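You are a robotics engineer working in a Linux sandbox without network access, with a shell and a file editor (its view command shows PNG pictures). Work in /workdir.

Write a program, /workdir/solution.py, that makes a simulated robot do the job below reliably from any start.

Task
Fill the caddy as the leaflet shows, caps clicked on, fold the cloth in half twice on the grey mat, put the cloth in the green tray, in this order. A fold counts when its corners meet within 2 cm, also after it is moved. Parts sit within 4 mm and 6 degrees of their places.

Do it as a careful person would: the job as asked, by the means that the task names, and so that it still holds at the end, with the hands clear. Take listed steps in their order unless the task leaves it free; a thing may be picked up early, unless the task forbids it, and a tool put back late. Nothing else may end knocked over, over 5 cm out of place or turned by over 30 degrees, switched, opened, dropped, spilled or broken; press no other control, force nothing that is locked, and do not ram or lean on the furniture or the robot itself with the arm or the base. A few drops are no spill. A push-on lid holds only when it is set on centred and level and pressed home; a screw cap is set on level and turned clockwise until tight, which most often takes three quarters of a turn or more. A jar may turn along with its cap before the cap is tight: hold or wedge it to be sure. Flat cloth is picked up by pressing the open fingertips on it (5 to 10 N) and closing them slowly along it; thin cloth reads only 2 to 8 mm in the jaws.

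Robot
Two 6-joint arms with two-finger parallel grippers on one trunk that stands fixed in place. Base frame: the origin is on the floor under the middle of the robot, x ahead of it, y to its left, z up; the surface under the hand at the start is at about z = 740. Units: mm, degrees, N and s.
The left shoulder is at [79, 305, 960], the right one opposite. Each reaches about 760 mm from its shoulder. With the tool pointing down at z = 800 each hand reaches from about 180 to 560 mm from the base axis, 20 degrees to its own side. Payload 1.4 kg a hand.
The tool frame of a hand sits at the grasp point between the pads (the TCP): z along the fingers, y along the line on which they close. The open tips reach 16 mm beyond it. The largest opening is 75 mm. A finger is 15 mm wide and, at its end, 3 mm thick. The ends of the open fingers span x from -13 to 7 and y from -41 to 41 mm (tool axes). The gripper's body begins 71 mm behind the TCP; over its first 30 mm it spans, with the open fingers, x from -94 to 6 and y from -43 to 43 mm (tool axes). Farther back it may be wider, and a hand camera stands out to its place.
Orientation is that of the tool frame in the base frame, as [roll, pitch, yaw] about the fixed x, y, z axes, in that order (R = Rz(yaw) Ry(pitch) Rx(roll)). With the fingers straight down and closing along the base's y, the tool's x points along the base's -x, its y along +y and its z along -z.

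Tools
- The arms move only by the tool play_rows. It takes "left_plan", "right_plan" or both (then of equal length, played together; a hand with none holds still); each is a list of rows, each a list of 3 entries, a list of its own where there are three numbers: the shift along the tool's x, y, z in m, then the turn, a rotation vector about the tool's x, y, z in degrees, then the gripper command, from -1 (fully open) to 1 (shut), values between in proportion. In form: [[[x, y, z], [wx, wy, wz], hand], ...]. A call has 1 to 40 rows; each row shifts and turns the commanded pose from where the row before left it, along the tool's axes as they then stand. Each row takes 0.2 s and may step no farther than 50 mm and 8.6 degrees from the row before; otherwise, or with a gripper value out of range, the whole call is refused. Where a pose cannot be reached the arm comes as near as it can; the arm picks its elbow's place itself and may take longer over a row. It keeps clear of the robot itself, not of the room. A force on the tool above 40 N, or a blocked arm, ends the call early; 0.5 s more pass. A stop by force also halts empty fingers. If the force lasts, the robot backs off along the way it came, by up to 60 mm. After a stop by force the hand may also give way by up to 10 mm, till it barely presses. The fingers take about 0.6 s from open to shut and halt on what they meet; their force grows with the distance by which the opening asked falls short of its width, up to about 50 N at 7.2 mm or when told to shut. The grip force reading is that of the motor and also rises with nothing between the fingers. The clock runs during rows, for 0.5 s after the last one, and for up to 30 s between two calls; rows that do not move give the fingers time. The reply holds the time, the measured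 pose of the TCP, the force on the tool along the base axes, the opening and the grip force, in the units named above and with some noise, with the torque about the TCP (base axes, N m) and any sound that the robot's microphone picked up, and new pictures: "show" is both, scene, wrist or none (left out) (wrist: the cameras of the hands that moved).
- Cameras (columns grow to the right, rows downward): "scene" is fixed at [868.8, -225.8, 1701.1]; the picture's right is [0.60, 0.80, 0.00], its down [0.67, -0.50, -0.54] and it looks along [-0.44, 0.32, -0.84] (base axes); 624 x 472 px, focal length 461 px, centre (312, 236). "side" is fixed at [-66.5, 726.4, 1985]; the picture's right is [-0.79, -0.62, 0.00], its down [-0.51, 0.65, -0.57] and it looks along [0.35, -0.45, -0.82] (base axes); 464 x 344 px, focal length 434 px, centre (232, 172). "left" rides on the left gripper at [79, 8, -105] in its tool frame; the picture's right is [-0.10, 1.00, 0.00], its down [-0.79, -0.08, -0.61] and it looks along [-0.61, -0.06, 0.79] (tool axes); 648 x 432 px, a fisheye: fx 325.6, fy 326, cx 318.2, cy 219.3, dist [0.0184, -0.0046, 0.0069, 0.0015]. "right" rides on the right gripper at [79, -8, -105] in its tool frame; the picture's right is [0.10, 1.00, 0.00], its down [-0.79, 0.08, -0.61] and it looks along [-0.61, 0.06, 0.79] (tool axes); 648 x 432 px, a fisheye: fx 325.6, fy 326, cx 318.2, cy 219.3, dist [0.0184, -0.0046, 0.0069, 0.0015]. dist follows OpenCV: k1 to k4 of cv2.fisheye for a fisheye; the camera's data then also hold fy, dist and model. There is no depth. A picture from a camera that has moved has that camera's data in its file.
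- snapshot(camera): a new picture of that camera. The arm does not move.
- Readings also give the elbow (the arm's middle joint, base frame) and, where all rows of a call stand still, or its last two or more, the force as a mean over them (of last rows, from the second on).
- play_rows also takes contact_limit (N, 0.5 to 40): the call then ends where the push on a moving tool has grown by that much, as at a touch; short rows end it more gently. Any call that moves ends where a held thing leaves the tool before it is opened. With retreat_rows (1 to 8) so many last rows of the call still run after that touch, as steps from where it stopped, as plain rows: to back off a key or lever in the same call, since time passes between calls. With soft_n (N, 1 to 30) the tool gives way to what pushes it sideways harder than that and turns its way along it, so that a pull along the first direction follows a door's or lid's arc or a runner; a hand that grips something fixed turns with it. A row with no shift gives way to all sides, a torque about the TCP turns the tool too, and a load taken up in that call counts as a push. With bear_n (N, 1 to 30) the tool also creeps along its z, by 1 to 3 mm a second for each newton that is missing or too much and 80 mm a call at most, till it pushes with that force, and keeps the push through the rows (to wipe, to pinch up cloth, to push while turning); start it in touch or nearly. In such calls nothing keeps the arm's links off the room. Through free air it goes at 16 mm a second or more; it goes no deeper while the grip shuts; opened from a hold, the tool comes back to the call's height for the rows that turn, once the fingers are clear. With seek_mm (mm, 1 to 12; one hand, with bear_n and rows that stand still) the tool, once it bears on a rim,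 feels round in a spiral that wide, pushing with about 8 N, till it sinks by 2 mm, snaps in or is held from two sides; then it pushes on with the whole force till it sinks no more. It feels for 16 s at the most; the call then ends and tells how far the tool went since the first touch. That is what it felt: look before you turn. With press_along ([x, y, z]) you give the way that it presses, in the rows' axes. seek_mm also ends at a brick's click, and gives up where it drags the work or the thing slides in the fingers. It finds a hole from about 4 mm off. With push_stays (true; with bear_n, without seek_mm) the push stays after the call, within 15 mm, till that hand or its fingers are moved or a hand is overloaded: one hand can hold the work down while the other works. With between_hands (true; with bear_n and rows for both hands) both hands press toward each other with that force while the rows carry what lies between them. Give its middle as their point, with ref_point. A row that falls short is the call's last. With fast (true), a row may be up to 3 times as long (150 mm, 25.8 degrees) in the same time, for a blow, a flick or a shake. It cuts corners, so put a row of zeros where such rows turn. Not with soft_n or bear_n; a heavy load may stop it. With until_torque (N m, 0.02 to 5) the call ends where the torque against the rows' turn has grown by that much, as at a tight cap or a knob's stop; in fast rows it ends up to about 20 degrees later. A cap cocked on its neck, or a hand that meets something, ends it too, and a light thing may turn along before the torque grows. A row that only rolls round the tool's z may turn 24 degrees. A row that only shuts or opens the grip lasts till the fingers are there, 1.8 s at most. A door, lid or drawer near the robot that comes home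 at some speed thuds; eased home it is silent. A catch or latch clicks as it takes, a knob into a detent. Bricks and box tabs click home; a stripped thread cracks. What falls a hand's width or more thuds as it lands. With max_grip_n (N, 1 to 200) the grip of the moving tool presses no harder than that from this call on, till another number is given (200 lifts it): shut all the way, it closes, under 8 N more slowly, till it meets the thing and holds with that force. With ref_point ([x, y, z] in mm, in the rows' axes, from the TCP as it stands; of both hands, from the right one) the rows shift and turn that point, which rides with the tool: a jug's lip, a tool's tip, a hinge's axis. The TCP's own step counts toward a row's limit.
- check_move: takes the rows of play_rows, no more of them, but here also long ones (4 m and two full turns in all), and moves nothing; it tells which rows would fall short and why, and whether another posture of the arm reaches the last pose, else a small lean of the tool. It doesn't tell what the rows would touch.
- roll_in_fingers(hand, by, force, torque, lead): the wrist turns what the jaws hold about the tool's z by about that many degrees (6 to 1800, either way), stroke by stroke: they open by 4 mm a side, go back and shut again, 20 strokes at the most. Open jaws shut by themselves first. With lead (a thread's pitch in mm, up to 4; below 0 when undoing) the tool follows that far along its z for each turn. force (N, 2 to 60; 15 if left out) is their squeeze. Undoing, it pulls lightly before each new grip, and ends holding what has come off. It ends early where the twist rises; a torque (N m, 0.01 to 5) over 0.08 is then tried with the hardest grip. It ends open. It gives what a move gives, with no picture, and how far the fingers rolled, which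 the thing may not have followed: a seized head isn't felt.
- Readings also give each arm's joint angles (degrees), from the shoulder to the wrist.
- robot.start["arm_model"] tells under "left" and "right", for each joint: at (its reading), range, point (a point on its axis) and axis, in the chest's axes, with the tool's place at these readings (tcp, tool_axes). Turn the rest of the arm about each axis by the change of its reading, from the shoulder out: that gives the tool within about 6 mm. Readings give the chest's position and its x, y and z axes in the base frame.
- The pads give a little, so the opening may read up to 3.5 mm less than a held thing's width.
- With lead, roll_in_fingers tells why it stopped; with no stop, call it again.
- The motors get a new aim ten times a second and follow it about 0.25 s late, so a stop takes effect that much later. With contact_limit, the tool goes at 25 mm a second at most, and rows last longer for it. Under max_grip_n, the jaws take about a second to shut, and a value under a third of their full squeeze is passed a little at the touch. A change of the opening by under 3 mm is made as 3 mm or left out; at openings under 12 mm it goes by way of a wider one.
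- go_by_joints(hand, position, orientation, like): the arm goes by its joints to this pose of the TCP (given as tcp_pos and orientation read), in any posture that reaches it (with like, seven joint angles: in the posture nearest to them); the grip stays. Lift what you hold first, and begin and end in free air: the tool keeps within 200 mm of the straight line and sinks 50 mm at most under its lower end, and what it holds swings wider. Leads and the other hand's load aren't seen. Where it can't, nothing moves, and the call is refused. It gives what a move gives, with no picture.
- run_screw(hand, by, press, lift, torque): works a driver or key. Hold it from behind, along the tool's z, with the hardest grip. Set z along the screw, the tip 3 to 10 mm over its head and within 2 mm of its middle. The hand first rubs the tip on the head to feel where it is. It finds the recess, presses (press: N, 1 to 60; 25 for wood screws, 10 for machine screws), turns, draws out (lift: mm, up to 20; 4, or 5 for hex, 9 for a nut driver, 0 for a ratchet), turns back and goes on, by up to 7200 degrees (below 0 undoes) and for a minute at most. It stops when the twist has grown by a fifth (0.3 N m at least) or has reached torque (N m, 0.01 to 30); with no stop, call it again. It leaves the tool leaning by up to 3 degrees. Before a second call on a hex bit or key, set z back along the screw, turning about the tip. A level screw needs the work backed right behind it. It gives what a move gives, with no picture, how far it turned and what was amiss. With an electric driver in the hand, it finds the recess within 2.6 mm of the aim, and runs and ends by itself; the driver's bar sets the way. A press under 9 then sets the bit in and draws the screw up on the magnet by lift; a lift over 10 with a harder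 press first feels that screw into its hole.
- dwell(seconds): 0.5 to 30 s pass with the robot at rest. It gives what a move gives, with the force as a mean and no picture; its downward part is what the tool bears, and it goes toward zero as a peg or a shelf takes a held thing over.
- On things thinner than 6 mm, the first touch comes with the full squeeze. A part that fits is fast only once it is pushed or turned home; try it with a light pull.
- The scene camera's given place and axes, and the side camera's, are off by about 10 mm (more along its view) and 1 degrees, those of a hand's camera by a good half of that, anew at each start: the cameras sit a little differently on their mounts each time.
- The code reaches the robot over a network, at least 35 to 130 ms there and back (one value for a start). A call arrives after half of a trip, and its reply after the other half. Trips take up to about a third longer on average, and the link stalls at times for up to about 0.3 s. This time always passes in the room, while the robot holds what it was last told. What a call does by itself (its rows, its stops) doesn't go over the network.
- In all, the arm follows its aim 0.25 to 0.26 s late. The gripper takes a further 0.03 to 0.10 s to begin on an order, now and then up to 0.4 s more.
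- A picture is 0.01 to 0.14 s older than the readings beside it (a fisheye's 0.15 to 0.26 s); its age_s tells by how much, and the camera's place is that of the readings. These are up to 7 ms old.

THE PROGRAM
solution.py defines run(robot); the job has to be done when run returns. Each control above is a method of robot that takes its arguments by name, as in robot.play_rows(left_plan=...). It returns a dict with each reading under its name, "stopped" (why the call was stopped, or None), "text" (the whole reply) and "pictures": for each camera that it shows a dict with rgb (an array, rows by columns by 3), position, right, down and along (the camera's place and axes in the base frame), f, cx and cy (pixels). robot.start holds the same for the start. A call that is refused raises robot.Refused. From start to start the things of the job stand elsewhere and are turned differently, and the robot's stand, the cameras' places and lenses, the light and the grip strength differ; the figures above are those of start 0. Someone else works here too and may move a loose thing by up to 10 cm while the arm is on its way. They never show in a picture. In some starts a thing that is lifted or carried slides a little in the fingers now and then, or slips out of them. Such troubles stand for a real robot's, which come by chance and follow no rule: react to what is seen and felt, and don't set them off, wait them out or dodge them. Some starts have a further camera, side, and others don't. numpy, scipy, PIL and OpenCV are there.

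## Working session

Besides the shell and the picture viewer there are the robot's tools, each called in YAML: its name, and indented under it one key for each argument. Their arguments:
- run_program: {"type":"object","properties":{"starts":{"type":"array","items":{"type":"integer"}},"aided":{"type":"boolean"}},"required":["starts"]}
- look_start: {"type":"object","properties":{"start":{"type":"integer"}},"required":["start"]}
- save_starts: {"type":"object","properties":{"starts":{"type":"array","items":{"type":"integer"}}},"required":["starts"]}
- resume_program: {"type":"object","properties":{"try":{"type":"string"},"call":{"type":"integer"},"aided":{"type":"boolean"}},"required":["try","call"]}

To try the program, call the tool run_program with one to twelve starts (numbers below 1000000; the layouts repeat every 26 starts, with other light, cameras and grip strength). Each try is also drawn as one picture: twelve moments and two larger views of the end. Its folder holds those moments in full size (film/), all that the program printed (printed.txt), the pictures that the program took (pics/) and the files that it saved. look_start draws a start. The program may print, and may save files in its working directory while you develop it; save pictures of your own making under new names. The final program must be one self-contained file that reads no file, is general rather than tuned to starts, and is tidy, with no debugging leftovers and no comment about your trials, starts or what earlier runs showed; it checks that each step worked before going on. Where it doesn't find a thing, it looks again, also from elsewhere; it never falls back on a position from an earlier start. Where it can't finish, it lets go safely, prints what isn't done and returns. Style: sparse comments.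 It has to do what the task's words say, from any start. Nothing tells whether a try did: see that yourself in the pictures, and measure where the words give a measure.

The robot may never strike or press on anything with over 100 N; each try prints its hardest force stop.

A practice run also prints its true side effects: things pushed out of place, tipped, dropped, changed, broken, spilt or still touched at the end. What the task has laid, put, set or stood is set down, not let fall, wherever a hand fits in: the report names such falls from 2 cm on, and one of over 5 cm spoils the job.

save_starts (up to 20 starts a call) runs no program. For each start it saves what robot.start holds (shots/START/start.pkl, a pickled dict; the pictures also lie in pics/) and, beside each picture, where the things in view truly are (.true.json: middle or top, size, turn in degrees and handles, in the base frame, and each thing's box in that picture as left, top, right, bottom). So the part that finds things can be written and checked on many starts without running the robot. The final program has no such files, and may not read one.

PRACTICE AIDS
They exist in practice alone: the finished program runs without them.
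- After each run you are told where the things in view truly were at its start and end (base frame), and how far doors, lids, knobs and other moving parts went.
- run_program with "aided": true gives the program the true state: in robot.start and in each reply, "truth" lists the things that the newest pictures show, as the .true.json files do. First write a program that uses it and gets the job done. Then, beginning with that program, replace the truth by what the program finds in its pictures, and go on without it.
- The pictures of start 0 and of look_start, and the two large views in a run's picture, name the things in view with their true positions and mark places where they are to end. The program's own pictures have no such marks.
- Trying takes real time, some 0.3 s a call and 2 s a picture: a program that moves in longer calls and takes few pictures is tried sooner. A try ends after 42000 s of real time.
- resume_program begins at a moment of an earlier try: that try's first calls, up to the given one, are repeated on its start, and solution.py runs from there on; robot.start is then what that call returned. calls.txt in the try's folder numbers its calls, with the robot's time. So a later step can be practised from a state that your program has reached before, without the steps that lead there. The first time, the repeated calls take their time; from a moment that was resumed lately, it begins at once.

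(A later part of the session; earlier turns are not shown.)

```bash
cd /workdir && ls && wc -l src/* && grep -n "K(" src/*.py | wc -l && cat src/l_pinch.py
```

```text
at.sh
bot.py
build.py
cad.py
cal5.py
camlib.py
cm.sh
cs.sh
ctl.py
ctl2.py
ctl3.py
cv.sh
cx.py
cy.sh
cz.sh
det.sh
dev
ds.py
e1.py
ed.py
exp1.py
exp2.py
exp3.py
f1.py
f2.py
f2.sh
f3.sh
fake.py
fin.py
fit1.py
fit2.py
fl.sh
fr.sh
jl.py
layouts.py
lg.sh
lib.py
mk.py
mock.py
mont.py
np.sh
off.py
ortho.py
out.txt
pics
pm.py
reach.sh
rr.py
rs.sh
runs
sfm.py
shots
show.py
sm.sh
solution.py
src
start0
t1.py
t10.py
t100.py
t101.py
t102.py
t103.py
t104.py
t105.py
t106.py
t107.py
t108.py
t109.py
t11.py
t110.py
t111.py
t112.py
t113.py
t114.py
t115.py
t116.py
t117.py
t118.py
t119.py
t12.py
t120.py
t121.py
t122.py
t123.py
t124.py
t125.py
t126.py
t127.py
t128.py
t129.py
t13.py
t130.py
t131.py
t132.py
t133.py
t134.py
t135.py
t136.py
t137.py
t138.py
t139.py
t14.py
t140.py
t141.py
t142.py
t143.py
t144.py
t145.py
t146.py
t147.py
t148.py
t149.py
t15.py
t150.py
t151.py
t152.py
t153.py
t154.py
t155.py
t156.py
t157.py
t158.py
t159.py
t16.py
t160.py
t161.py
t162.py
t163.py
t164.py
t165.py
t166.py
t167.py
t168.py
t169.py
t17.py
t170.py
t171.py
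t172.py
t173.py
t174.py
t175.py
t176.py
t177.py
t178.py
t179.py
t180.py
t181.py
t182.py
t183.py
t184.py
t185.py
t186.py
t187.py
t188.py
t2.py
t20.py
t21.py
t22.py
t23.py
t24.py
t25.py
t26.py
t27.py
t28.py
t3.py
t30.py
t31.py
t32.py
t33.py
t34.py
t4.py
t40.py
t41.py
t42.py
t43.py
t44.py
t5.py
t6.py
t60.py
t61.py
t62.py
t63.py
t64.py
t65.py
t66.py
t67.py
t7.py
t70.py
t71.py
t72.py
t73.py
t74.py
t75.py
t76.py
t77.py
t78.py
t79.py
t8.py
t80.py
t81.py
t82.py
t83.py
t84.py
t85.py
t86.py
t87.py
t88.py
t89.py
t9.py
t90.py
t91.py
t92.py
t93.py
t94.py
t95.py
t96.py
t97.py
t98.py
t99.py
tmp
tp.py
tp2.py
tp3.py
tp4.py
tp5.py
tp6.py
tr.py
tt.py
tw.sh
tz.py
uv.sh
var.sh
zo.sh
zr.sh
   110 src/a_kin.py
   109 src/b_shapes.py
   153 src/c_arm.py
   190 src/d_view.py
   156 src/e_calib.py
   239 src/f_things.py
   152 src/g_motion.py
   109 src/h_survey.py
   198 src/i_plan.py
   341 src/j_hands.py
   165 src/k_caddy.py
   235 src/l_pinch.py
   423 src/m_cloth.py
    39 src/n_run.py
  2619 total
35
TIP = np.array([.75, 0, 16])
LEANS = range(-30, 61, 3)
HELD = 1.1
THICK = {1: 2.3, 2: 2.6, 4: 3.3}
PRESS = {1: (2, 8), 2: (1.5, 3.5), 4: (3.5, 10)}


def fingertip(R):
    """The lowest point of the shut fingers, in the tool's axes."""
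    return TIP + np.multiply.outer(np.clip(R[..., 2, 0] / .1, -1, 1), [-6.25, 0, 0])


def slant(tool):
    return float(np.degrees(np.arccos(-tool.R[2, 2])))


def within_reach(arm, tool):
    """The pose, tilted about the fingertips if the arm does not reach it otherwise."""
    tip = tool * Pose(TIP)
    tilts = np.outer(sorted(range(-20, 31, 2), key=abs), unit(np.cross(tip.p - SHOULDER[arm.side], UP)))
    tools = Pose(tip.p, turn(tilts) @ tip.R) * Pose(-TIP)
    return tools[int(np.argmax(arm.slack(arm.joints(tools)) > -3))]


def persist(move, *args, **options):
    """Goes on with a move during which the cloth may leave the fingers."""
    for _ in range(3):
        with suppress(Slipped):
            return move(*args, **options)


def level(spot, z=MAT):
    return np.r_[spot[:2], z]


def cloth_corner(views, rough, one, other, z, radius=40.):
    """Where the cloth's edges that face the two directions meet near a spot; None if that is out of sight."""
    grid = Map(rough[0] - 2 * radius, rough[0] + 2 * radius, rough[1] - 2 * radius, rough[1] + 2 * radius, 1.)
    layers = tint(grid.layers(views, z), 'cloth')
    blue = cv2.morphologyEx(np.uint8(cv2.GaussianBlur(np.float32(consensus(layers)), (0, 0), .8) > .5), cv2.MORPH_OPEN, np.ones((3, 3), np.uint8))
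    _, labels, stats, _ = cv2.connectedComponentsWithStats(blue)
    if stats[1:, 4].max(initial=0) < 500:
        return None
    points = grid.spots(z)[labels == 1 + stats[1:, 4].argmax()]
    tip = points[(points @ (one + other)).argmax()]
    near = points[norm(points - tip) < 20] - tip
    corner = tip + one * np.percentile(near @ one, 99.5) + other * np.percentile(near @ other, 99.5)
    unseen = np.isnan(layers).all(0)[norm(grid.xy - corner[:2]) < 5]
    return None if unseen.any() or norm((corner - rough)[:2]) > radius else level(corner)


def top_corner(view, rough, out, radius):
    """The tip of the pack's top layer near a corner that points a way, by the shade along its edges; None if it is not seen."""
    grid = Map(-80, 25, -80, 25, .5)
    spots = rough + grid.spots(8) @ rot(2, 45 - bearing(out))
    colour, seen = sample(view.colour, view.pixels(spots)), view.sees(spots)
    shade, blue = np.log(colour.sum(-1) + .05), cv2.GaussianBlur(np.float32(tint(colour, 'cloth')), (0, 0), 1.5)
    grain = np.abs(cv2.GaussianBlur(shade, (0, 0), 2) - cv2.GaussianBlur(shade, (0, 0), 4))[(blue > .9) & seen]
    shade /= np.clip(np.median(np.r_[grain, 0]) / .0065, 1, 1.8)
    offsets = Map(-36, 36.1, -36, 36.1, .5).xy
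    smear = lambda image, weight: cv2.filter2D(np.float32(image), -1, np.float32(share(weight)))

    def edge(across, along):
        band = lambda image, at: smear(image, np.exp(-((across - at) / .8) ** 2 - (along / 4) ** 2)[50:-50, 50:-50])
        step = band(shade, -1.2) - band(shade, 1.2) - .3 * (band(shade, -4) - band(shade, 4))
        on_cloth = band(blue, 2.5) ** 2
        sure = (np.clip((step - .012) / .04, 0, 1) * on_cloth + .45 * (1 - on_cloth)) * band(blue, -2) ** 2 * (band(seen, 0) > .99)
        return smear(sure, np.exp(-(across / .6) ** 2 + along / 25) * (along < 0))

    one, other = (np.max([edge(*np.moveaxis(axes @ rot(2, angle)[:2, :2], -1, 0)) for angle in range(-21, 22, 3)], 0) for axes in (offsets, offsets[..., ::-1]))
    score = (2 * np.sqrt(np.abs(one * other)) - .001 * grid.xy.sum(-1)) * (norm(grid.xy + radius / 4) < radius)
    return level(spots.reshape(-1, 3)[score.argmax()], rough[2]) if score.max() > .6 else None


def blueness(view, spots):
    """The share of the spots in sight that have the cloth's colour."""
    seen = view.sees(spots)
    return float(np.sum(tint(sample(view.colour, view.pixels(spots)), 'cloth') * seen) / max(seen.sum(), 1))


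class Pincher(Filler):
    """Picks up, carries and smooths cloth."""

    def tip(self, arm):
        return (arm.tool() * Pose(TIP)).p

    def off_mat(self, spot):
        return np.abs(self.mat.inv().carry(spot[None])[0, :2]).max() - MAT_HALF

    def ground(self, spot):
        return MAT if self.off_mat(spot) < 4 else TABLE

    def posture(self, arm, spot, way, facing, leans=LEANS, pitch=0., width=40., also=(), twists=(0,), apart=True, skip=(), lean=0.):
        """A pose that brings the fingertips to a spot, closing along the way, tilted and twisted as little as reach and room allow.

        The same axes must also serve at the given shifts from the spot."""
        leaned, pitched, twisted = np.array(list(product(leans, range(-39, 64, 3), twists)), float).T
        R = turn(np.outer(twisted, UP)) @ turn(np.outer(-leaned, np.cross(UP, way))) @ aim(bearing(way) + 90 * facing, pitched)
        tools = Pose(spot - R @ TIP + 6.25 * np.abs(R[:, 2, :1]) * UP, R)
        cost = (leaned - lean) ** 2 + .4 * (pitched - pitch) ** 2 + .5 * twisted ** 2 + (twisted / 6.5) ** 4
        joints = [arm.joints(tools.shifted(shift)) for shift in [0 * UP, *also]]
        good = np.nonzero(np.all([arm.slack(q) >= 4 for q in joints], 0))[0]
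        good = good[np.argsort(cost[good])][:800]
        for q in joints * bool(len(good)):
            balls = arm.balls(q[good], width)
            height = np.where(balls[..., 3] > 0, balls[..., 2] - balls[..., 3] - MAT - 15, np.inf).min(-1)
            room = np.minimum(gap(self.obstacles(arm, skip)[1:], balls, 15), height + 5)
            if apart:
                room = np.minimum(room, gap(self.other(arm).solids(), balls, 55) - 40)
            cost[good] += np.where(room > 4, 3 * (15 - room) ** 2, np.inf)
        if np.isinf(cost[good].min(initial=np.inf)):
            raise Stuck('the cloth is out of reach')
        return tools[good[cost[good].argmin()]]

    def carry(self, vias, step=15., width=None, free=True):
        """Takes each arm straight from pose to pose, all in step, while the fingers may open to a width."""
        paths, last = {arm: [] for arm in vias}, {arm: arm.tool() for arm in vias}
        for goals in zip(*([within_reach(arm, tool) for tool in tools] for arm, tools in vias.items())):
            n = int(max(max(norm(goal.p - last[arm].p) / step, norm(turn_of(last[arm].R.T @ goal.R)) / 5) for arm, goal in zip(vias, goals))) + 1
            for arm, goal in zip(vias, goals):
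                path = arm.joints(last[arm].toward(goal, np.arange(n + 1) / n))
                good = np.nonzero(arm.slack(path) > -3)[0]
                if not len(good):
                    raise Stuck('the cloth is out of reach')
                paths[arm] += list(resample(path[good], np.interp(np.arange(1, n + 1), good, np.arange(len(good)))))
                last[arm] = goal
        if width is None:
            self.follow({arm: np.array(path) for arm, path in paths.items()}, free)
        else:
            self.play({arm: arm.orders(path) for arm, path in paths.items()}, [arm.grip] + [jaw(opening) for opening in np.linspace(max(arm.opening, 13), width, len(paths[arm]) - 1)])

    def touch(self, arm, tool, force, point=None):
        """Lowers the fingertips to a pose and presses with them."""
        point = fingertip(tool.R) if point is None else point
        self.carry({arm: [tool.shifted(12 * UP)]}, 20)
        self.settle(arm, tool.p + tool.R @ point + 10 * UP, point, 1.2)
        self.nudge(arm, -11 * UP, point, free=False)
        self.play({arm: np.linspace(arm.order, self.bearing_on(arm, force, point), 4)[1:]})

    def sideways(self, arm, shift):
        """The change of the motor orders that shifts the fingertips a little."""
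        return np.r_[np.linalg.solve(arm.levers(fingertip(arm.tool().R))[:, :3], shift), 0, 0, 0]

    def astride(self, arm, edge, way, facing, depth, layers):
        """The pose and opening with one fingertip outside an edge, clear of the mat's rim, and the other so deep on the cloth."""
        out = min(range(6, 23, 4), key=lambda out: -4 < self.off_mat(edge - out * way) < 10)
        outer, inner, width = self.ground(edge - out * way), self.ground(edge + depth * way) + THICK[layers], depth + out
        spot = level(edge + way * (depth - out) / 2, (outer + inner) / 2)
        tool = self.posture(arm, spot, way, facing, [np.degrees((inner - outer) / width)], width=width, also=[40 * UP, way * width / 2])
        return tool.shifted(level(tool.R[:, 0], 0) * np.clip(25 * tool.R[2, 0], K('side', -9), 4.5)), width

    def rise(self, arm, height=35.):
        goal = self.tip(arm) + height * UP
        for _ in range(3):
            with suppress(Halted):
                return self.nudge(arm, goal - self.tip(arm), TIP, 3)

    def hover(self, arm, tool, width):
        self.grip(arm, width, max_grip_n=200)
        self.travel(arm, arm.joints(tool.shifted(40 * UP)))

    def watch(self, arm, spot, offset=200 * UP):
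        """A picture of a spot from about so far off, past the open fingers."""
        draw = lambda low, high: self.chance.uniform(low, high, 4000)
        R = turn(np.degrees(np.arccos(unit(offset)[2])) * unit(np.cross(UP, offset))) @ aim(draw(-180, 180), draw(-40, 5), draw(-22, 22))
        offsets = -norm(offset) * R @ SIGHT
        q = arm.joints(Pose(spot + offsets - R @ arm.mount.p, R))
        cost, good = norm((q - arm.q) * EFFORT) / 6 + norm(offsets - offset), np.nonzero(arm.slack(q) > 5)[0]
        good = good[np.argsort(cost[good])][:300]
        if len(good):
            balls = arm.balls(q[good], ANY_OPENING)
            good = good[(gap(self.obstacles(arm), balls) > 12) & (gap(self.other(arm).solids(), balls, 50) > 40)]
        if not len(good):
            raise Stuck('no camera can be brought over the cloth')
        self.travel(arm, q[good[0]])
        self.grip(arm, OPEN)
        return self.look(arm)

    def drag(self, arm, goal):
        """Slides fingertips that bear on the cloth."""
        for _ in range(3):
            miss = level(goal - self.tip(arm), 0)
            if norm(miss) > 2.5:
                self.play({arm: arm.order + np.outer([.33, .67, 1], self.sideways(arm, miss))})

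    def pat(self, arm, spot, out, force=3.5, shift=0 * UP):
        """Presses the shut fingers on the cloth, and slides its top layer along."""
        tool = self.posture(arm, spot, np.cross(UP, out), -1, [0], 8, 0, [40 * UP, shift], (0, -8, 8, -16, 16))
        self.hover(arm, tool, 0)
        self.touch(arm, tool, -force * UP)
        for goal in np.linspace(self.tip(arm), self.tip(arm) + shift, int(norm(shift) / 20) + 2)[1:]:
            self.drag(arm, goal)
        self.relax(arm)
        self.rise(arm)

    def scoop(self, arm, tool, way, layers):
        """The inner finger holds the cloth down while the outer one sweeps the edge up against it; tells whether that caught it.

        The hand's lean keeps the outer finger on the ground, also up the mat's edge."""
        self.touch(arm, tool, PRESS[layers] @ np.array([way, -UP]))
        self.fingers(arm, way)  # dev
        lead = K('lead', 1) if layers > 1 else 1
        widths, tool = np.r_[np.linspace(arm.opening, 13, int(arm.opening / 5)), np.zeros(2 + lead)], arm.tool()
        pin = self.tip(arm) + way * arm.opening / 2
        drops = [self.ground(pin) + THICK[layers] - self.ground(pin - (width - 6 * (width < widths[0])) * way) for width in widths]
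        leans = np.degrees(drops / np.maximum(widths, K('floor', 16) if layers > 1 else 16) - drops[0] / widths[0]).clip(max=90 * (layers > 1 or drops[0] > THICK[1] + 1))
        tools = Pose(pin - np.outer(widths / 2, way), turn(np.outer(leans, np.cross(way, UP))) @ tool.R) * Pose(-TIP)
        changes = arm.joints(tools) - arm.joints(tool)
        if not np.isfinite(changes).all():
            changes = np.outer((widths[0] - widths) / 2, self.sideways(arm, way))
        if K('stepwise', 0) and layers > 1: return self.stepwise(arm, way, widths, changes)  # dev
        with suppress(Slipped):
            self.play({arm: arm.order + changes[1:]}, [arm.grip] * lead + [jaw(width) for width in widths[1:len(widths) - lead]])
        self.fingers(arm, way)  # dev
        return self.clinch(arm)

    def straddle(self, arm, tool, force):
        """Both fingers slide over the ground and gather what lies between them; tells whether they hold it."""
        self.touch(arm, tool, -7 * UP)
        self.play({arm: np.linspace(arm.order, self.bearing_on(arm, -force * UP, fingertip(tool.R)), 3)[1:]})
        self.fingers(arm, tool.R[:, 1])  # dev
        widths = np.r_[np.linspace(arm.opening, 13, int(arm.opening / 6))[1:], 0, 0]
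        with suppress(Slipped):
            self.play({arm: [arm.order] * len(widths)}, [jaw(width) for width in widths])
        self.fingers(arm, tool.R[:, 1])  # dev
        return self.clinch(arm)

    def clinch(self, arm):
        """Sees that the fingers are shut, and stops pressing down; tells whether they hold cloth."""
        if arm.opening > 5:
            self.grip(arm, 0)
        arm.grasp = self.tip(arm)
        with suppress(Slipped):
            self.relax(arm)
        return HELD < arm.opening < 9
```

```bash
cd /workdir && cat build.py && cat var.sh
```

```text
import sys,glob
parts=[open(f).read().strip('\n') for f in sorted(glob.glob('/workdir/src/[a-z]_*.py'))]
def inline(text):
    import re
    while True:
        m=re.search(r"\bK\('\w+', ",text)
        if not m: return text
        depth,k=1,m.end()
        while depth: depth+={'(':1,')':-1}.get(text[k],0); k+=1
        text=text[:m.start()]+text[m.end():k-1]+text[k:]
def join(parts): return '\n\n\n'.join(parts)+'\n'
open('/workdir/lib.py','w').write(join(parts+[open('/workdir/dev/rec.py').read()]))
if len(sys.argv)>1 and sys.argv[1]=='final': open('/workdir/solution.py','w').write(inline(''.join(l for l in join(parts).splitlines(True) if not l.rstrip().endswith('# dev'))))
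elif len(sys.argv)>1: open('/workdir/solution.py','w').write(join(parts+[open('/workdir/dev/'+f+'.py').read() for f in ['rec']+sys.argv[1:]]))
#!/bin/bash
# var.sh FROM 'variants' builds...
echo "$1" > tmp/from; echo "$2" > tmp/variants; rm -rf tmp/lock; mkdir tmp/lock; shift 2; python3 build.py "$@"
```

```bash
cd /workdir && cat src/m_cloth.py
```

```text
SIDE = 308.
HAND = {'left': 1, 'right': -1}
PEEL = [(-203, 35, 100, 45), (-170, 65, 105, 35), (-125, 75, 95, 5), (-70, 55, 80, -35), (-40, 25, 72, -45), (-15, 10, 40, -45)]
TWO_PLIES = 1.85
WALL = Pose([-99.5, 0, 14])


class Folder(Pincher):
    """Folds the cloth and puts it into the tray."""

    def near_corners(self):
        """The left and the right corner of the edge that faces the robot."""
        views, (x, y, _) = [], self.mat.p
        for arm in self.arms * 3:
            views += self.tour(arm, self.on_mat(-80, 60 * HAND[arm.side]), 4)
            with suppress(Stuck):
                outline, cut = cloth_outline(views, Map(x - 260, x + 300, y - 320, y + 320, 2), MAT + 2)
                corners = corners_of(outline)
                left, right = map(level, np.roll(corners, -np.argmax(corners @ [-1, 1]), 0)[:2])
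                if not cut.any() and abs(norm(left - right) - SIDE) < 25:
                    self.park(arm)
                    return {self.left: left, self.right: right}
        raise Stuck('the cloth was not found lying open')

    def draw_in(self, corners):
        """Slides the cloth till its left corner lies clear of the mat's rim and within easy reach; tells whether it had to."""
        corner, left = corners[self.left], unit(corners[self.left] - corners[self.right])
        x, y, _ = (self.mat.inv() * Pose(corner)).p
        beyond = norm((corner - SHOULDER['left'])[:2]) - 505
        shift = self.on_mat(max(x, K('inx', -155)), max(y, min(y + beyond, 165))) - corner
        if norm(shift) < 20:
            return False
        spot = corner + K('iny', 130) * np.cross(left, UP) - 35 * left + THICK[1] * UP
        arm = min(self.arms, key=lambda arm: norm(spot - SHOULDER[arm.side]))
        self.pat(arm, spot, heading(0), K('inf', 3.5), shift)
        self.tell('drawn%.0f,%.0f' % tuple(shift[:2]), None, self.look(arm))  # dev
        self.park(arm)
        return True

    def holding(self, arm, spot, way, pitch=0., also=(), lean=0.):
        """The pose that brings the held cloth to a spot."""
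        pose = lambda shifts: self.posture(arm, spot, way, arm.facing, range(-60, 61, 3), pitch, 10, shifts, range(-40, 41, 10), False, lean=lean)
        with suppress(Stuck):
            return pose(also)
        return pose(())

    def pick(self, arm, corner, edges, depth, layers, facings):
        """Looks at a corner, whose edges face two ways, and scoops it up; returns its place and whether it is held."""
        def place():
            options = []
            for twist, facing in product(range(-40, 41, 8), facings):
                with suppress(Stuck):
                    way = rot(2, twist) @ -unit(sum(edges))
                    tool, width = self.astride(arm, corner, way, facing, depth, layers)
                    options.append((slant(tool) ** 2 + .7 * (layers * twist) ** 2 + 500 * (facing != facings[0]), facing, tool, way, width))
            if not options:
                raise Stuck('the cloth is out of reach')
            _, arm.facing, *stance = min(options, key=lambda option: option[0])
            return stance

        for aside in (0, 30, 0, -30, 0):
            tool, _, width = place()
            with suppress(Stuck):
                self.hover(arm, tool.shifted(abs(aside) * UP - aside * level(tool.R[:, 0], 0)), width)
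            view = self.look(arm)
            seen = cloth_corner([view], corner, *edges, self.ground(corner) + 2 * layers - 1, 60)
            self.tell('end ' + arm.side, seen, view)  # dev
            if seen is not None:
                miss = seen - corner
                corner = seen if layers == 1 else corner + miss * min(.4, 4 / max(norm(miss), 1))
                if not aside and (layers > 1 or norm(miss) < 15):
                    break
        facings = [arm.facing]
        tool, way, width = place()
        if jaw(width) != arm.grip:
            self.grip(arm, width)
        return corner, way, self.scoop(arm, tool, way, layers)

    def unroll(self, hinges, layers):
        """Sets the held pleats down, each at a spot and facing a way; the front finger lets go, and the rear one combs and presses them flat."""
        low, wide = 4 + 3 * layers, 42
        tools = {arm: self.holding(arm, spot + low * UP, way, also=[(norm(self.insets[arm]) + 6 + 4 * layers) * way], lean=K('lean', 6)) for arm, (spot, way) in hinges.items()}
        rears = {arm: TIP - [0, np.copysign(wide / 2, tools[arm].R[:, 1] @ way), 0] for arm, (_, way) in hinges.items()}

        def poses(short, *ups):
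            return {arm: [(tools[arm] * Pose(TIP - rears[arm])).shifted(max(norm(self.insets[arm]) - short, 0) * way + up * UP) for up in ups]
                    for arm, (_, way) in hinges.items()}

        persist(self.carry, {arm: [tool] for arm, tool in tools.items()}, free=False)
        for arm, tool in tools.items():
            persist(self.settle, arm, (tool * Pose(TIP)).p, TIP, 1.5, 2)
        self.tell('laid%.0f' % slant(tool)); self.rear('laid', hinges)  # dev
        comb = K('comb', 1) if layers > 1 else -2
        persist(self.play, {arm: [arm.order] for arm in hinges}, [jaw(13)])
        persist(self.carry, poses(np.inf, comb, comb), 6, wide)
        for arm, (tool,) in poses(np.inf, comb).items():
            self.settle(arm, (tool * Pose(rears[arm])).p, rears[arm], 1.5, 1)
        self.rear('open', hinges)  # dev
        for short in K('combs', (12,)) if layers > 1 else K('comb1', (19, 12)):
            self.carry(poses(short, comb, comb, 1 - low), 5, free=False)
            self.play({arm: np.linspace(arm.order, self.bearing_on(arm, -K('iron', 1.5) * UP, rears[arm]), 4)[1:] for arm in hinges})
            self.rear('iron', hinges)  # dev
            self.carry(poses(short, 3, 3), 5, free=False)
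        for arm in hinges:
            self.rise(arm)
        self.rear('up', hinges, layers > 1)  # dev

    def facings(self, arm, edge):
        """The ways round in which a hand may take its corner to lay it at an edge."""
        hand = arm.facing = HAND[arm.side]
        with suppress(Stuck):
            if slant(self.holding(arm, (edge * Pose([0, hand * SIDE / 2, 7])).p, edge.R @ heading(45 * hand))) < 25:
                return -hand, hand
        return [-hand]

    def take_corners(self, corners, edge):
        """Each hand takes a near corner and they pull the edge between them taut."""
        axes = rot(2, bearing(corners[self.left] - corners[self.right]) - 90)
        (ahead, left, _), insets = axes.T, {}
        for more in (0, 2, 4, 6, 12, 20):
            for arm in [arm for arm in self.arms if arm not in insets]:
                hand = HAND[arm.side]
                corners[arm], _, held = self.pick(arm, corners[arm], (-ahead, hand * left), K('h', 30.5) - 1.5 * hand + more, 1, self.facings(arm, edge))
                if held:
                    insets[arm] = level(arm.grasp - corners[arm], 0) @ axes
                else:
                    self.rise(arm)
            if len(insets) == 2:
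                down = {arm: arm.tool() for arm in self.arms}
                with suppress(Slipped):
                    self.carry({arm: [down[arm].shifted(30 * UP + HAND[arm.side] * left * shift) for shift in (0, 12)] for arm in self.arms}, free=False)
                log('   insets', *[v[:2].round() for v in insets.values()], 'span %.0f' % ((self.tip(self.left) - self.tip(self.right)) @ left))  # dev
                insets = {arm: inset for arm, inset in insets.items() if arm.opening > HELD + .15}
                if len(insets) == 2:
                    self.insets, self.span = insets, norm(self.tip(self.left) - self.tip(self.right))
                    return
                self.carry({arm: [down[arm].shifted((3 if arm in insets else 30) * UP)] for arm in self.arms})
        raise Stuck('a corner of the cloth could not be picked up')

    def site(self):
        """Where the cloth's far edge is to lie, and the arm that then best reaches both its ends."""
        options, nearest = [], min(445, self.mat.p[0] + 20)
        for arm, x, y, yaw in product(self.arms, (15, 0, -15, -30), (-8, 7, 22), (0, -10, 10)):
            edge = self.mat * flat(x, y, 0, yaw)
            left, right = edge.carry(np.array([[0, SIDE / 2, 0], [0, -SIDE / 2, 0]]))
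            tilt = lambda arm, spot, yaw, facing, *leans: slant(self.posture(arm, spot, edge.R @ heading(yaw), facing, *leans, width=60, twists=(-15, 0, 15)))
            cost = (x / 6) ** 4 + .3 * (y - 7) ** 2 + 2 * yaw ** 2 + 4 * max(nearest - right[0], 0) ** 2 + .7 * max(right[0] - 520, 0) ** 2
            if arm is self.left:
                cost += 4 * max(nearest - left[0], 0) ** 2
            else:
                cost += 25 * max(self.mat.p[1] + 70, 0) + 1.5 * max(norm((left - SHOULDER['right'])[:2]) - 505, 0) ** 2
            with suppress(Stuck):
                if all(cost < option[0] for option in options):
                    tilts = np.array([tilt(self.left, left + 20 * heading(60), 45, -1), 2.5 * tilt(arm, left, -135, 1, [0]), tilt(arm, right, -45, 1)])
                    options.append((cost + tilts @ tilts + 15 * max(tilts[2] - 32, 0) ** 2, edge, arm))
        return min(options, key=lambda option: option[0], default=(0, self.mat, self.left))[1:]

    def far_corners(self, corners, radius):
        """Corrects the far corners' places, a hidden one like the other; returns the pose of the edge between them."""
        left, misses = unit(corners[self.left] - corners[self.right]), {}
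        for arm in self.arms:
            view = self.look(arm)
            seen = cloth_corner([view], corners[arm], np.cross(left, UP), HAND[arm.side] * left, MAT + 1, radius)
            self.tell('far ' + arm.side, seen, view)  # dev
            if seen is not None:
                misses[arm] = seen - corners[arm]
        for arm in self.arms:
            corners[arm] = corners[arm] + misses.get(arm, sum(misses.values()))
        log('  at', *(self.mat.inv().carry(np.array(list(corners.values())))[:, :2].round()))  # dev
        return Pose(sum(corners.values()) / 2, rot(2, bearing(corners[self.left] - corners[self.right]) - 90))

    def stretched(self, edge, back, up, yaw):
        """Where each hand holds its corner, and the way it faces, so far back and up from where the held edge is to lie."""
        middle = sum(self.insets.values())[1] / 2 - K('bias', 4)
        return {arm: ((edge * Pose([-back - self.insets[arm][0], middle + HAND[arm.side] * self.span / 2, up])).p,
                      edge.R @ heading(HAND[arm.side] * yaw)) for arm in self.arms}

    def spread(self, edge, *vias):
        self.carry({arm: [self.holding(arm, *self.stretched(edge, *via)[arm]) for via in vias] for arm in self.arms}, 12, free=False)

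    def fold_once(self):
        """Both hands take the near corners, draw the cloth to the near part of the mat and lay them on the far ones."""
        self.fixtures[0] = box(-2000, 2000, -2000, 2000, 0, TABLE + 22)
        goal, self.peeler = self.site()
        log('   site', (self.mat.inv() * goal).p[:2], round(bearing(goal.R[:, 0])), self.peeler.side)  # dev
        corners = self.near_corners()
        self.take_corners(self.near_corners() if self.draw_in(corners) else corners, goal)
        corners = {arm: (goal * Pose([40, HAND[arm.side] * SIDE / 2 - 8, 0])).p for arm in self.arms}
        goal = goal * flat(-5, 6, 0, 5)
        self.spread(goal, (50, 235, 0))
        edge, held = self.far_corners(corners, 70), goal
        for _ in range(2):
            pull = goal.R @ -np.clip((goal.inv() * edge).p, [5, -30, 0], [70, 30, 0])
            held, corners = held.shifted(pull), {arm: corner + pull for arm, corner in corners.items()}
            self.spread(held, (50, 235, 0), (105, 165, 0))
            edge = self.far_corners(corners, 70)
            if (goal.inv() * edge).p[0] < 9:
                break
        self.spread(edge, (135, 130, 10), (65, 62, 32))
        edge = self.far_corners(corners, 40)
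        self.spread(edge, (20, 22, 45))
        self.unroll(self.stretched(edge, K('short', 4), 0, 45), 1)
        self.ends = corners
        self.tell('opened')  # dev
        ahead, left, _ = edge.R.T
        self.even_up(self.right, corners[self.right], (ahead, -left), 3, 6.5, 1, np.outer(left, left))
        top, _ = self.even_up(self.peeler, corners[self.left], (ahead, left), 11, K('close1', 8), 1)
        self.excess = np.clip(top + 11, 0, 8)

    def fold_again(self):
        """One hand peels the left end over: first toward the crease, which flips the end, then out to the right corners."""
        arm, corner, target = self.peeler, self.ends[self.left], self.ends[self.right]
        across = unit(target - corner)
        ahead = np.cross(UP, across)
        self.park(self.other(arm))
        for depth in K('deep', (35.5, 38, 44, 50)):
            corner, way, held = self.pick(arm, corner, (ahead, -across), depth, 2, [1])
            down = arm.tool()
            self.tell('scooped')  # dev
            if held and (arm.opening > TWO_PLIES or depth > 46):
                persist(self.carry, {arm: [down.shifted(22 * UP + 2 * way + 3 * across), self.holding(arm, level(arm.grasp + 17 * way + K('slack', 12) * across, MAT + 62), way)]}, 12)
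                view = self.look(arm)
                self.tell('raised', None, view)  # dev
                if K('stop', 0): raise Stuck('stop')  # dev
                if arm.opening > (TWO_PLIES if depth < 46 else HELD) and not self.left_behind(view, corner + 25 * way, way):
                    break
                persist(self.carry, {arm: [down.shifted(22 * UP + 9 * way)]}, 8, free=False)
            persist(self.carry, {arm: [down.shifted(2 * UP + 6 * way)]}, 8, free=False)
            persist(self.carry, {arm: [down.shifted(4 * UP + way * (6 - depth / 2))]}, 5, depth)
            self.rise(arm)
            self.excess = min(self.excess + 4, 8)
        else:
            raise Stuck('the two left corners could not be picked up')
        inset = self.insets[arm] = level(arm.grasp - corner, 0)
        out = unit(ahead + across)
        hinge = (inset @ ahead + K('hx', -2)) * ahead - (inset @ across - K('hy', 0)) * across
        hinge -= out * (self.excess + np.interp(slant(self.holding(arm, target + hinge + 10 * UP, out)), [5, 15, 45], K('hu', [6, 12, 26])))
        log('   inset %.0f %.0f excess %.0f' % (inset @ ahead, inset @ across, self.excess))  # dev
        peel = lambda vias: [self.holding(arm, target + hinge + on * across - back * ahead + up * UP, rot(2, -yaw) @ across) for on, back, up, yaw in vias]
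        self.carry({arm: peel(PEEL[:4])}, 12)
        view = self.look(arm)
        seen = cloth_corner([view], target, ahead, across, MAT + 3, 25)
        self.tell('target', seen, view); log('   shifted', None if seen is None else (seen - target)[:2].round(), 'truly', (self.corners()[[2, 1]] - target)[:, :2].round().ravel())  # dev
        target = target if seen is None else seen
        self.carry({arm: peel(PEEL[4:])}, 12)
        self.unroll({arm: (target + hinge, out)}, 2)
        tips = self.even_up(self.right, target, (ahead, across), K('in2', .5) + self.excess / 2, K('close', 5.5), 3)
        self.stack = target + np.clip(np.mean(tips), -4, 0) * out, (ahead, across)

    def even_up(self, arm, corner, edges, inset, leeway, below, ways=np.eye(3)):
        """Slides the top layer till its tip lies so far inside the corner of the layers below.

        Returns how far beyond that corner the top layer and the outermost one then reach."""
        out, tips = unit(sum(edges)), (-inset, 0)
        self.park(self.other(arm))
        with suppress(Stuck):
            for tries_left in range(K('slides', 1) + below, -1, -1):
                view = self.watch(arm, corner - 15 * out)
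                outmost, top = cloth_corner([view], corner, *edges, corner[2] + 3), top_corner(view, corner, out, 14 + 6 * below)
                self.tell('above', None, view); C = self.corners(); lo, hi = (2, 3) if norm(C[0] - C[1]) < 150 else (3, 0) if norm(C[3] - corner) < 100 else (2, 1)  # dev
                uv = lambda p: None if p is None else (np.array([out, np.cross(UP, out)]) @ (p - C[lo])).round()  # dev
                log('    c%d%d' % (lo, hi), uv(corner), 'outmost', uv(outmost), 'top', uv(top), uv(C[hi])); top = level(C[hi], corner[2]) if K('truth', 0) else top  # dev
                outmost = corner if outmost is None else level(outmost, corner[2])
                if below == 1 and max(edges @ (outmost - corner)) > 3.5:
                    top = outmost
                if top is None:
                    break
                tips = ([top, outmost] - corner) @ out
                spare = max(tips[1] - 6, 0) * (norm(outmost - top) > 8)
                shift = ways @ (corner + np.clip(tips[0], -inset - spare, -inset) * out - top)
                if norm(shift) < leeway or not tries_left:
                    break
                self.pat(arm, top - 28 * out + 4 * UP, out, K('fs', 1.), shift * min(1, 18 / norm(shift)))
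        return tips

    def left_behind(self, view, corner, inward, share=.5):
        """Tells whether a picture still shows cloth where a corner lay."""
        spots = corner + np.concatenate([depth * rot(2, np.arange(-30, 31, 10)) @ unit(inward) for depth in (12, 15, 18)])
        log('   blue %.2f' % blueness(view, spots), view.sees(spots).sum())  # dev
        return blueness(view, spots) > share

    def tray_place(self):
        return flat(*self.tray.pose.p[:2], TABLE, (bearing(self.tray.pose.R[:, 0]) + 45) % 90 - 45)

    def tray_grip(self, place, goal):
        """The poses in which the right hand holds the tray's near wall before and after it has slid, and turned as far as may be."""
        arm, options, shift = self.right, [], goal.p - place.p
        for facing in (1, -1):
            with suppress(Stuck):
                tool = self.posture(arm, (place * WALL).p, place.R[:, 0], facing, also=[40 * UP, 1.1 * shift, shift + 40 * UP], width=26, skip=[self.tray])
                for part in (1, .5, 0):
                    end = Pose(goal.p, rot(2, part * bearing(goal.R[:, 0] @ place.R)) @ place.R) * place.inv() * tool
                    options += [(slant(tool) - 60 * part - 5 * facing, tool, end)] * bool(arm.slack(arm.joints(end)) > 2)
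        if not options:
            raise Stuck('the tray is out of reach')
        return min(options, key=lambda option: option[0])[1:]

    def shift_tray(self, goal):
        arm = self.right
        for attempt in range(5):
            self.park(self.left)
            place = self.tray_place()
            if norm(goal.p - place.p) < 22 + 2 * attempt and abs(bearing(goal.R[:, 0] @ place.R)) < 11 + 3 * attempt:
                return
            tool, end = self.tray_grip(place, goal)
            self.grip(arm, 26)
            self.travel(arm, arm.joints(tool * Pose(-35 * UP)))
            self.settle(arm, (tool * Pose(TIP - 30 * UP)).p, TIP, 2)
            with suppress(Halted):
                self.glide(arm, tool, 10)
                self.grip(arm, 0, 6, max_grip_n=12)
                self.glide(arm, end, 8, False)
            self.tray.pose = (end * tool.inv() * self.tray.pose).shifted(level(self.tip(arm) - (end * Pose(TIP)).p, 0))
            self.grip(arm, 26)
            self.withdraw(arm, -40 * arm.tool().R[:, 2])
            self.find(self.tray)
            log('   tray tilt %.0f' % slant(tool), (self.tray_place().p - goal.p)[:2].round(), '%.0f -> %.0f (%.0f)' % tuple(bearing(p.R[:, 0]) for p in (place, self.tray_place(), goal)))  # dev
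        raise Stuck('the tray could not be slid along')

    def dock(self, corner):
        """A place for the tray beside the mat, within reach and with its diagonal toward the pack."""
        y = self.on_mat(0, -322)[1]
        easy, utmost = SHOULDER['right'][0] + np.sqrt(np.square([490, 512]) - (y - SHOULDER['right'][1]) ** 2)
        x = np.clip(self.tray.pose.p[0], min(corner[0] + 70, easy), np.clip(corner[0] + 70, easy, utmost))
        return flat(x, y, TABLE, np.clip(.4 * (bearing([x, y] - corner[:2]) + 45), -14, 0))

    def trailing(self, spot, way, vias):
        """Poses, so far back and up from a spot, in which the right hand holds the corners along the slope of the pack behind them."""
        return [self.holding(self.right, spot - back * way + up * UP, np.cross(UP, way), pitch=K('pitch', 27) + up * K('slope', .25)) for back, up in vias]

    def all_lifted(self, corner, edges):
        """The left camera looks under the lifted corners for one that has stayed."""
        out, stayed = unit(sum(edges)), False
        with suppress(Stuck):
            view = self.watch(self.left, corner, 130 * edges[0] - 310 * edges[1] + 250 * UP)
            self.tell('lifted', None, view)  # dev
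            stayed = self.left_behind(view, corner - 3 * out, rot(2, -12) @ -out, .8)
        self.park(self.left)
        return not stayed

    def nip(self, corner, edges):
        """The right hand takes the very tips of the corners between its fingers, which twists them but leaves no crease."""
        arm, out = self.right, unit(sum(edges))
        arm.facing = -1
        grip = lambda spot, width: self.posture(arm, spot, np.cross(UP, out), -1, [0], K('pitch', 27), width, [40 * UP], (0, -8, 8, -16, 16))
        for depth, force in zip(K('d', (6, 9, 12, 16)), K('fn', (3.5, 6, 8, 8))):
            self.hover(arm, grip(corner - depth * out, 70), 70)
            view = self.look(arm)
            outmost = cloth_corner([view], corner, *edges, MAT + 5)
            self.tell('stack', [corner] + [outmost] * (outmost is not None), view)  # dev
            outmost = corner if outmost is None else outmost
            spot = corner - depth * out
            width = np.clip(26 + 2.83 * max(edges @ (outmost - spot)), 50, 72)
            self.grip(arm, width)
            if self.straddle(arm, grip(spot, width), force) and (TWO_PLIES < arm.opening < K('bunched', 3.35) or depth > 8):
                self.tell('gripped')  # dev
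                gripped, down, lift = arm.opening, arm.tool(), self.trailing(level(self.tip(arm)), out, K('lift', [(0, 20), (6, 45), (20, 70)]))
                with suppress(Slipped):
                    self.carry({arm: lift}, 8)
                    if arm.opening > HELD and (2.55 > arm.opening > gripped - .4 or self.all_lifted(corner, edges)):
                        return
                    self.carry({arm: lift[::-1] + [down.shifted(2 * UP)]}, 8, free=False)
            self.carry({arm: [arm.tool()] * 4}, 5, 45)
            self.rise(arm)
        raise Stuck('the corners of the pack could not be picked up')

    def tow(self):
        """Draws the pack low over the rim into the tray, so that the upper layers ride along, and lets go."""
        arm, start, tray = self.right, level(self.tip(self.right), TABLE + 4), self.tray_place()
        way = tray.R @ heading(-45)
        skew = bearing(tray.p + 112 * way - start) - bearing(way)
        spot = level(tray.p + K('corner', 110) * rot(2, np.clip(skew / 4, -3, 3)) @ way, TABLE + 4)
        last, high = rot(2, -skew / 3) @ way, K('high', 75)
        first = spot - 105 * last - start
        log('   drape skew %.0f' % skew, 'tilt %.0f' % slant(self.trailing(spot, way, [(0, 7)])[0]))  # dev
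        self.carry({arm: self.trailing(start, unit(first), [(-25, high), (20 - norm(first), high)])
                    + self.trailing(spot, last, [(85, high - 15), (30, 35)]) + self.trailing(spot, way, [(0, 7), (0, K('drop', -2))])}, 12, free=False)
        self.turned = rot(2, bearing(way) + skew / 4 + 45)  # dev
        self.tell('down')  # dev
        self.grip(arm, 28)
        spot = level(self.tip(arm), TABLE + 4)
        self.carry({arm: self.trailing(spot, way, [(0, 22), (0, 57)])}, 6)
        self.tell('freed')  # dev
        return spot, way

    def tips(self, corner, edges):
        """How high the corners stand, and how far the top one lies from the outermost; from two pictures."""
        out = unit(sum(edges))
        views = [self.watch(self.right, corner, offset) for offset in (170 * (UP - out), 200 * UP)]
        aslant, above = [cloth_corner([view], corner + 20 * out, *edges, corner[2], 70) for view in views]
        self.tell('aslant', None, views[0])  # dev
        if above is None:
            raise Stuck('the corners were not seen')
        aslant, top = corner + 60 * out if aslant is None else aslant, top_corner(views[1], corner, out, 32)
        slopes = [(tip - view.pose.p) @ out / (view.pose.p - corner)[2] for tip, view in zip((aslant, above), views)]
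        return (above - aslant) @ out / (slopes[1] - slopes[0]), 0 * UP if top is None else level(top - above, 0)

    def flatten(self, corner, out):
        """Smooths the corners if they stand up or have parted, and evens them up."""
        edges = rot(2, np.array([45, -45])) @ out
        height, lag = self.tips(corner, edges)
        log('    height %.0f lag %.0f %.0f' % (height, norm(lag), lag @ out), (self.corners()[[2, 1, 0, 3], 2] - corner[2]).round())  # dev
        if height > K('stand', 18):
            self.pat(self.right, corner - K('patat', 2) * out + 3 * UP, out, K('patf', 2.5))
            self.tell('patted')  # dev
            height, lag = self.tips(corner, edges)
            log('    height %.0f lag %.0f %.0f' % (height, norm(lag), lag @ out), (self.corners()[[2, 1, 0, 3], 2] - corner[2]).round())  # dev
        if norm(lag) > 12:
            self.even_up(self.right, corner, edges, K('in3', 2), K('close3', 7), 3)

    def stow(self):
        """The right hand draws the tray within reach, tows the pack into it and slides it back."""
        corner, edges = self.stack
        self.find(self.tray)
        home = self.tray_place()
        self.shift_tray(self.dock(corner))
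        self.nip(corner, edges)
        corner, out = self.tow()
        with suppress(Stuck):
            self.flatten(corner, out)
        self.shift_tray(home)
        if blueness(self.find(self.tray), self.tray.pose.carry(circle(0, 0, 8, 45))) < .8:
            raise Stuck('the cloth does not lie in the tray')
```

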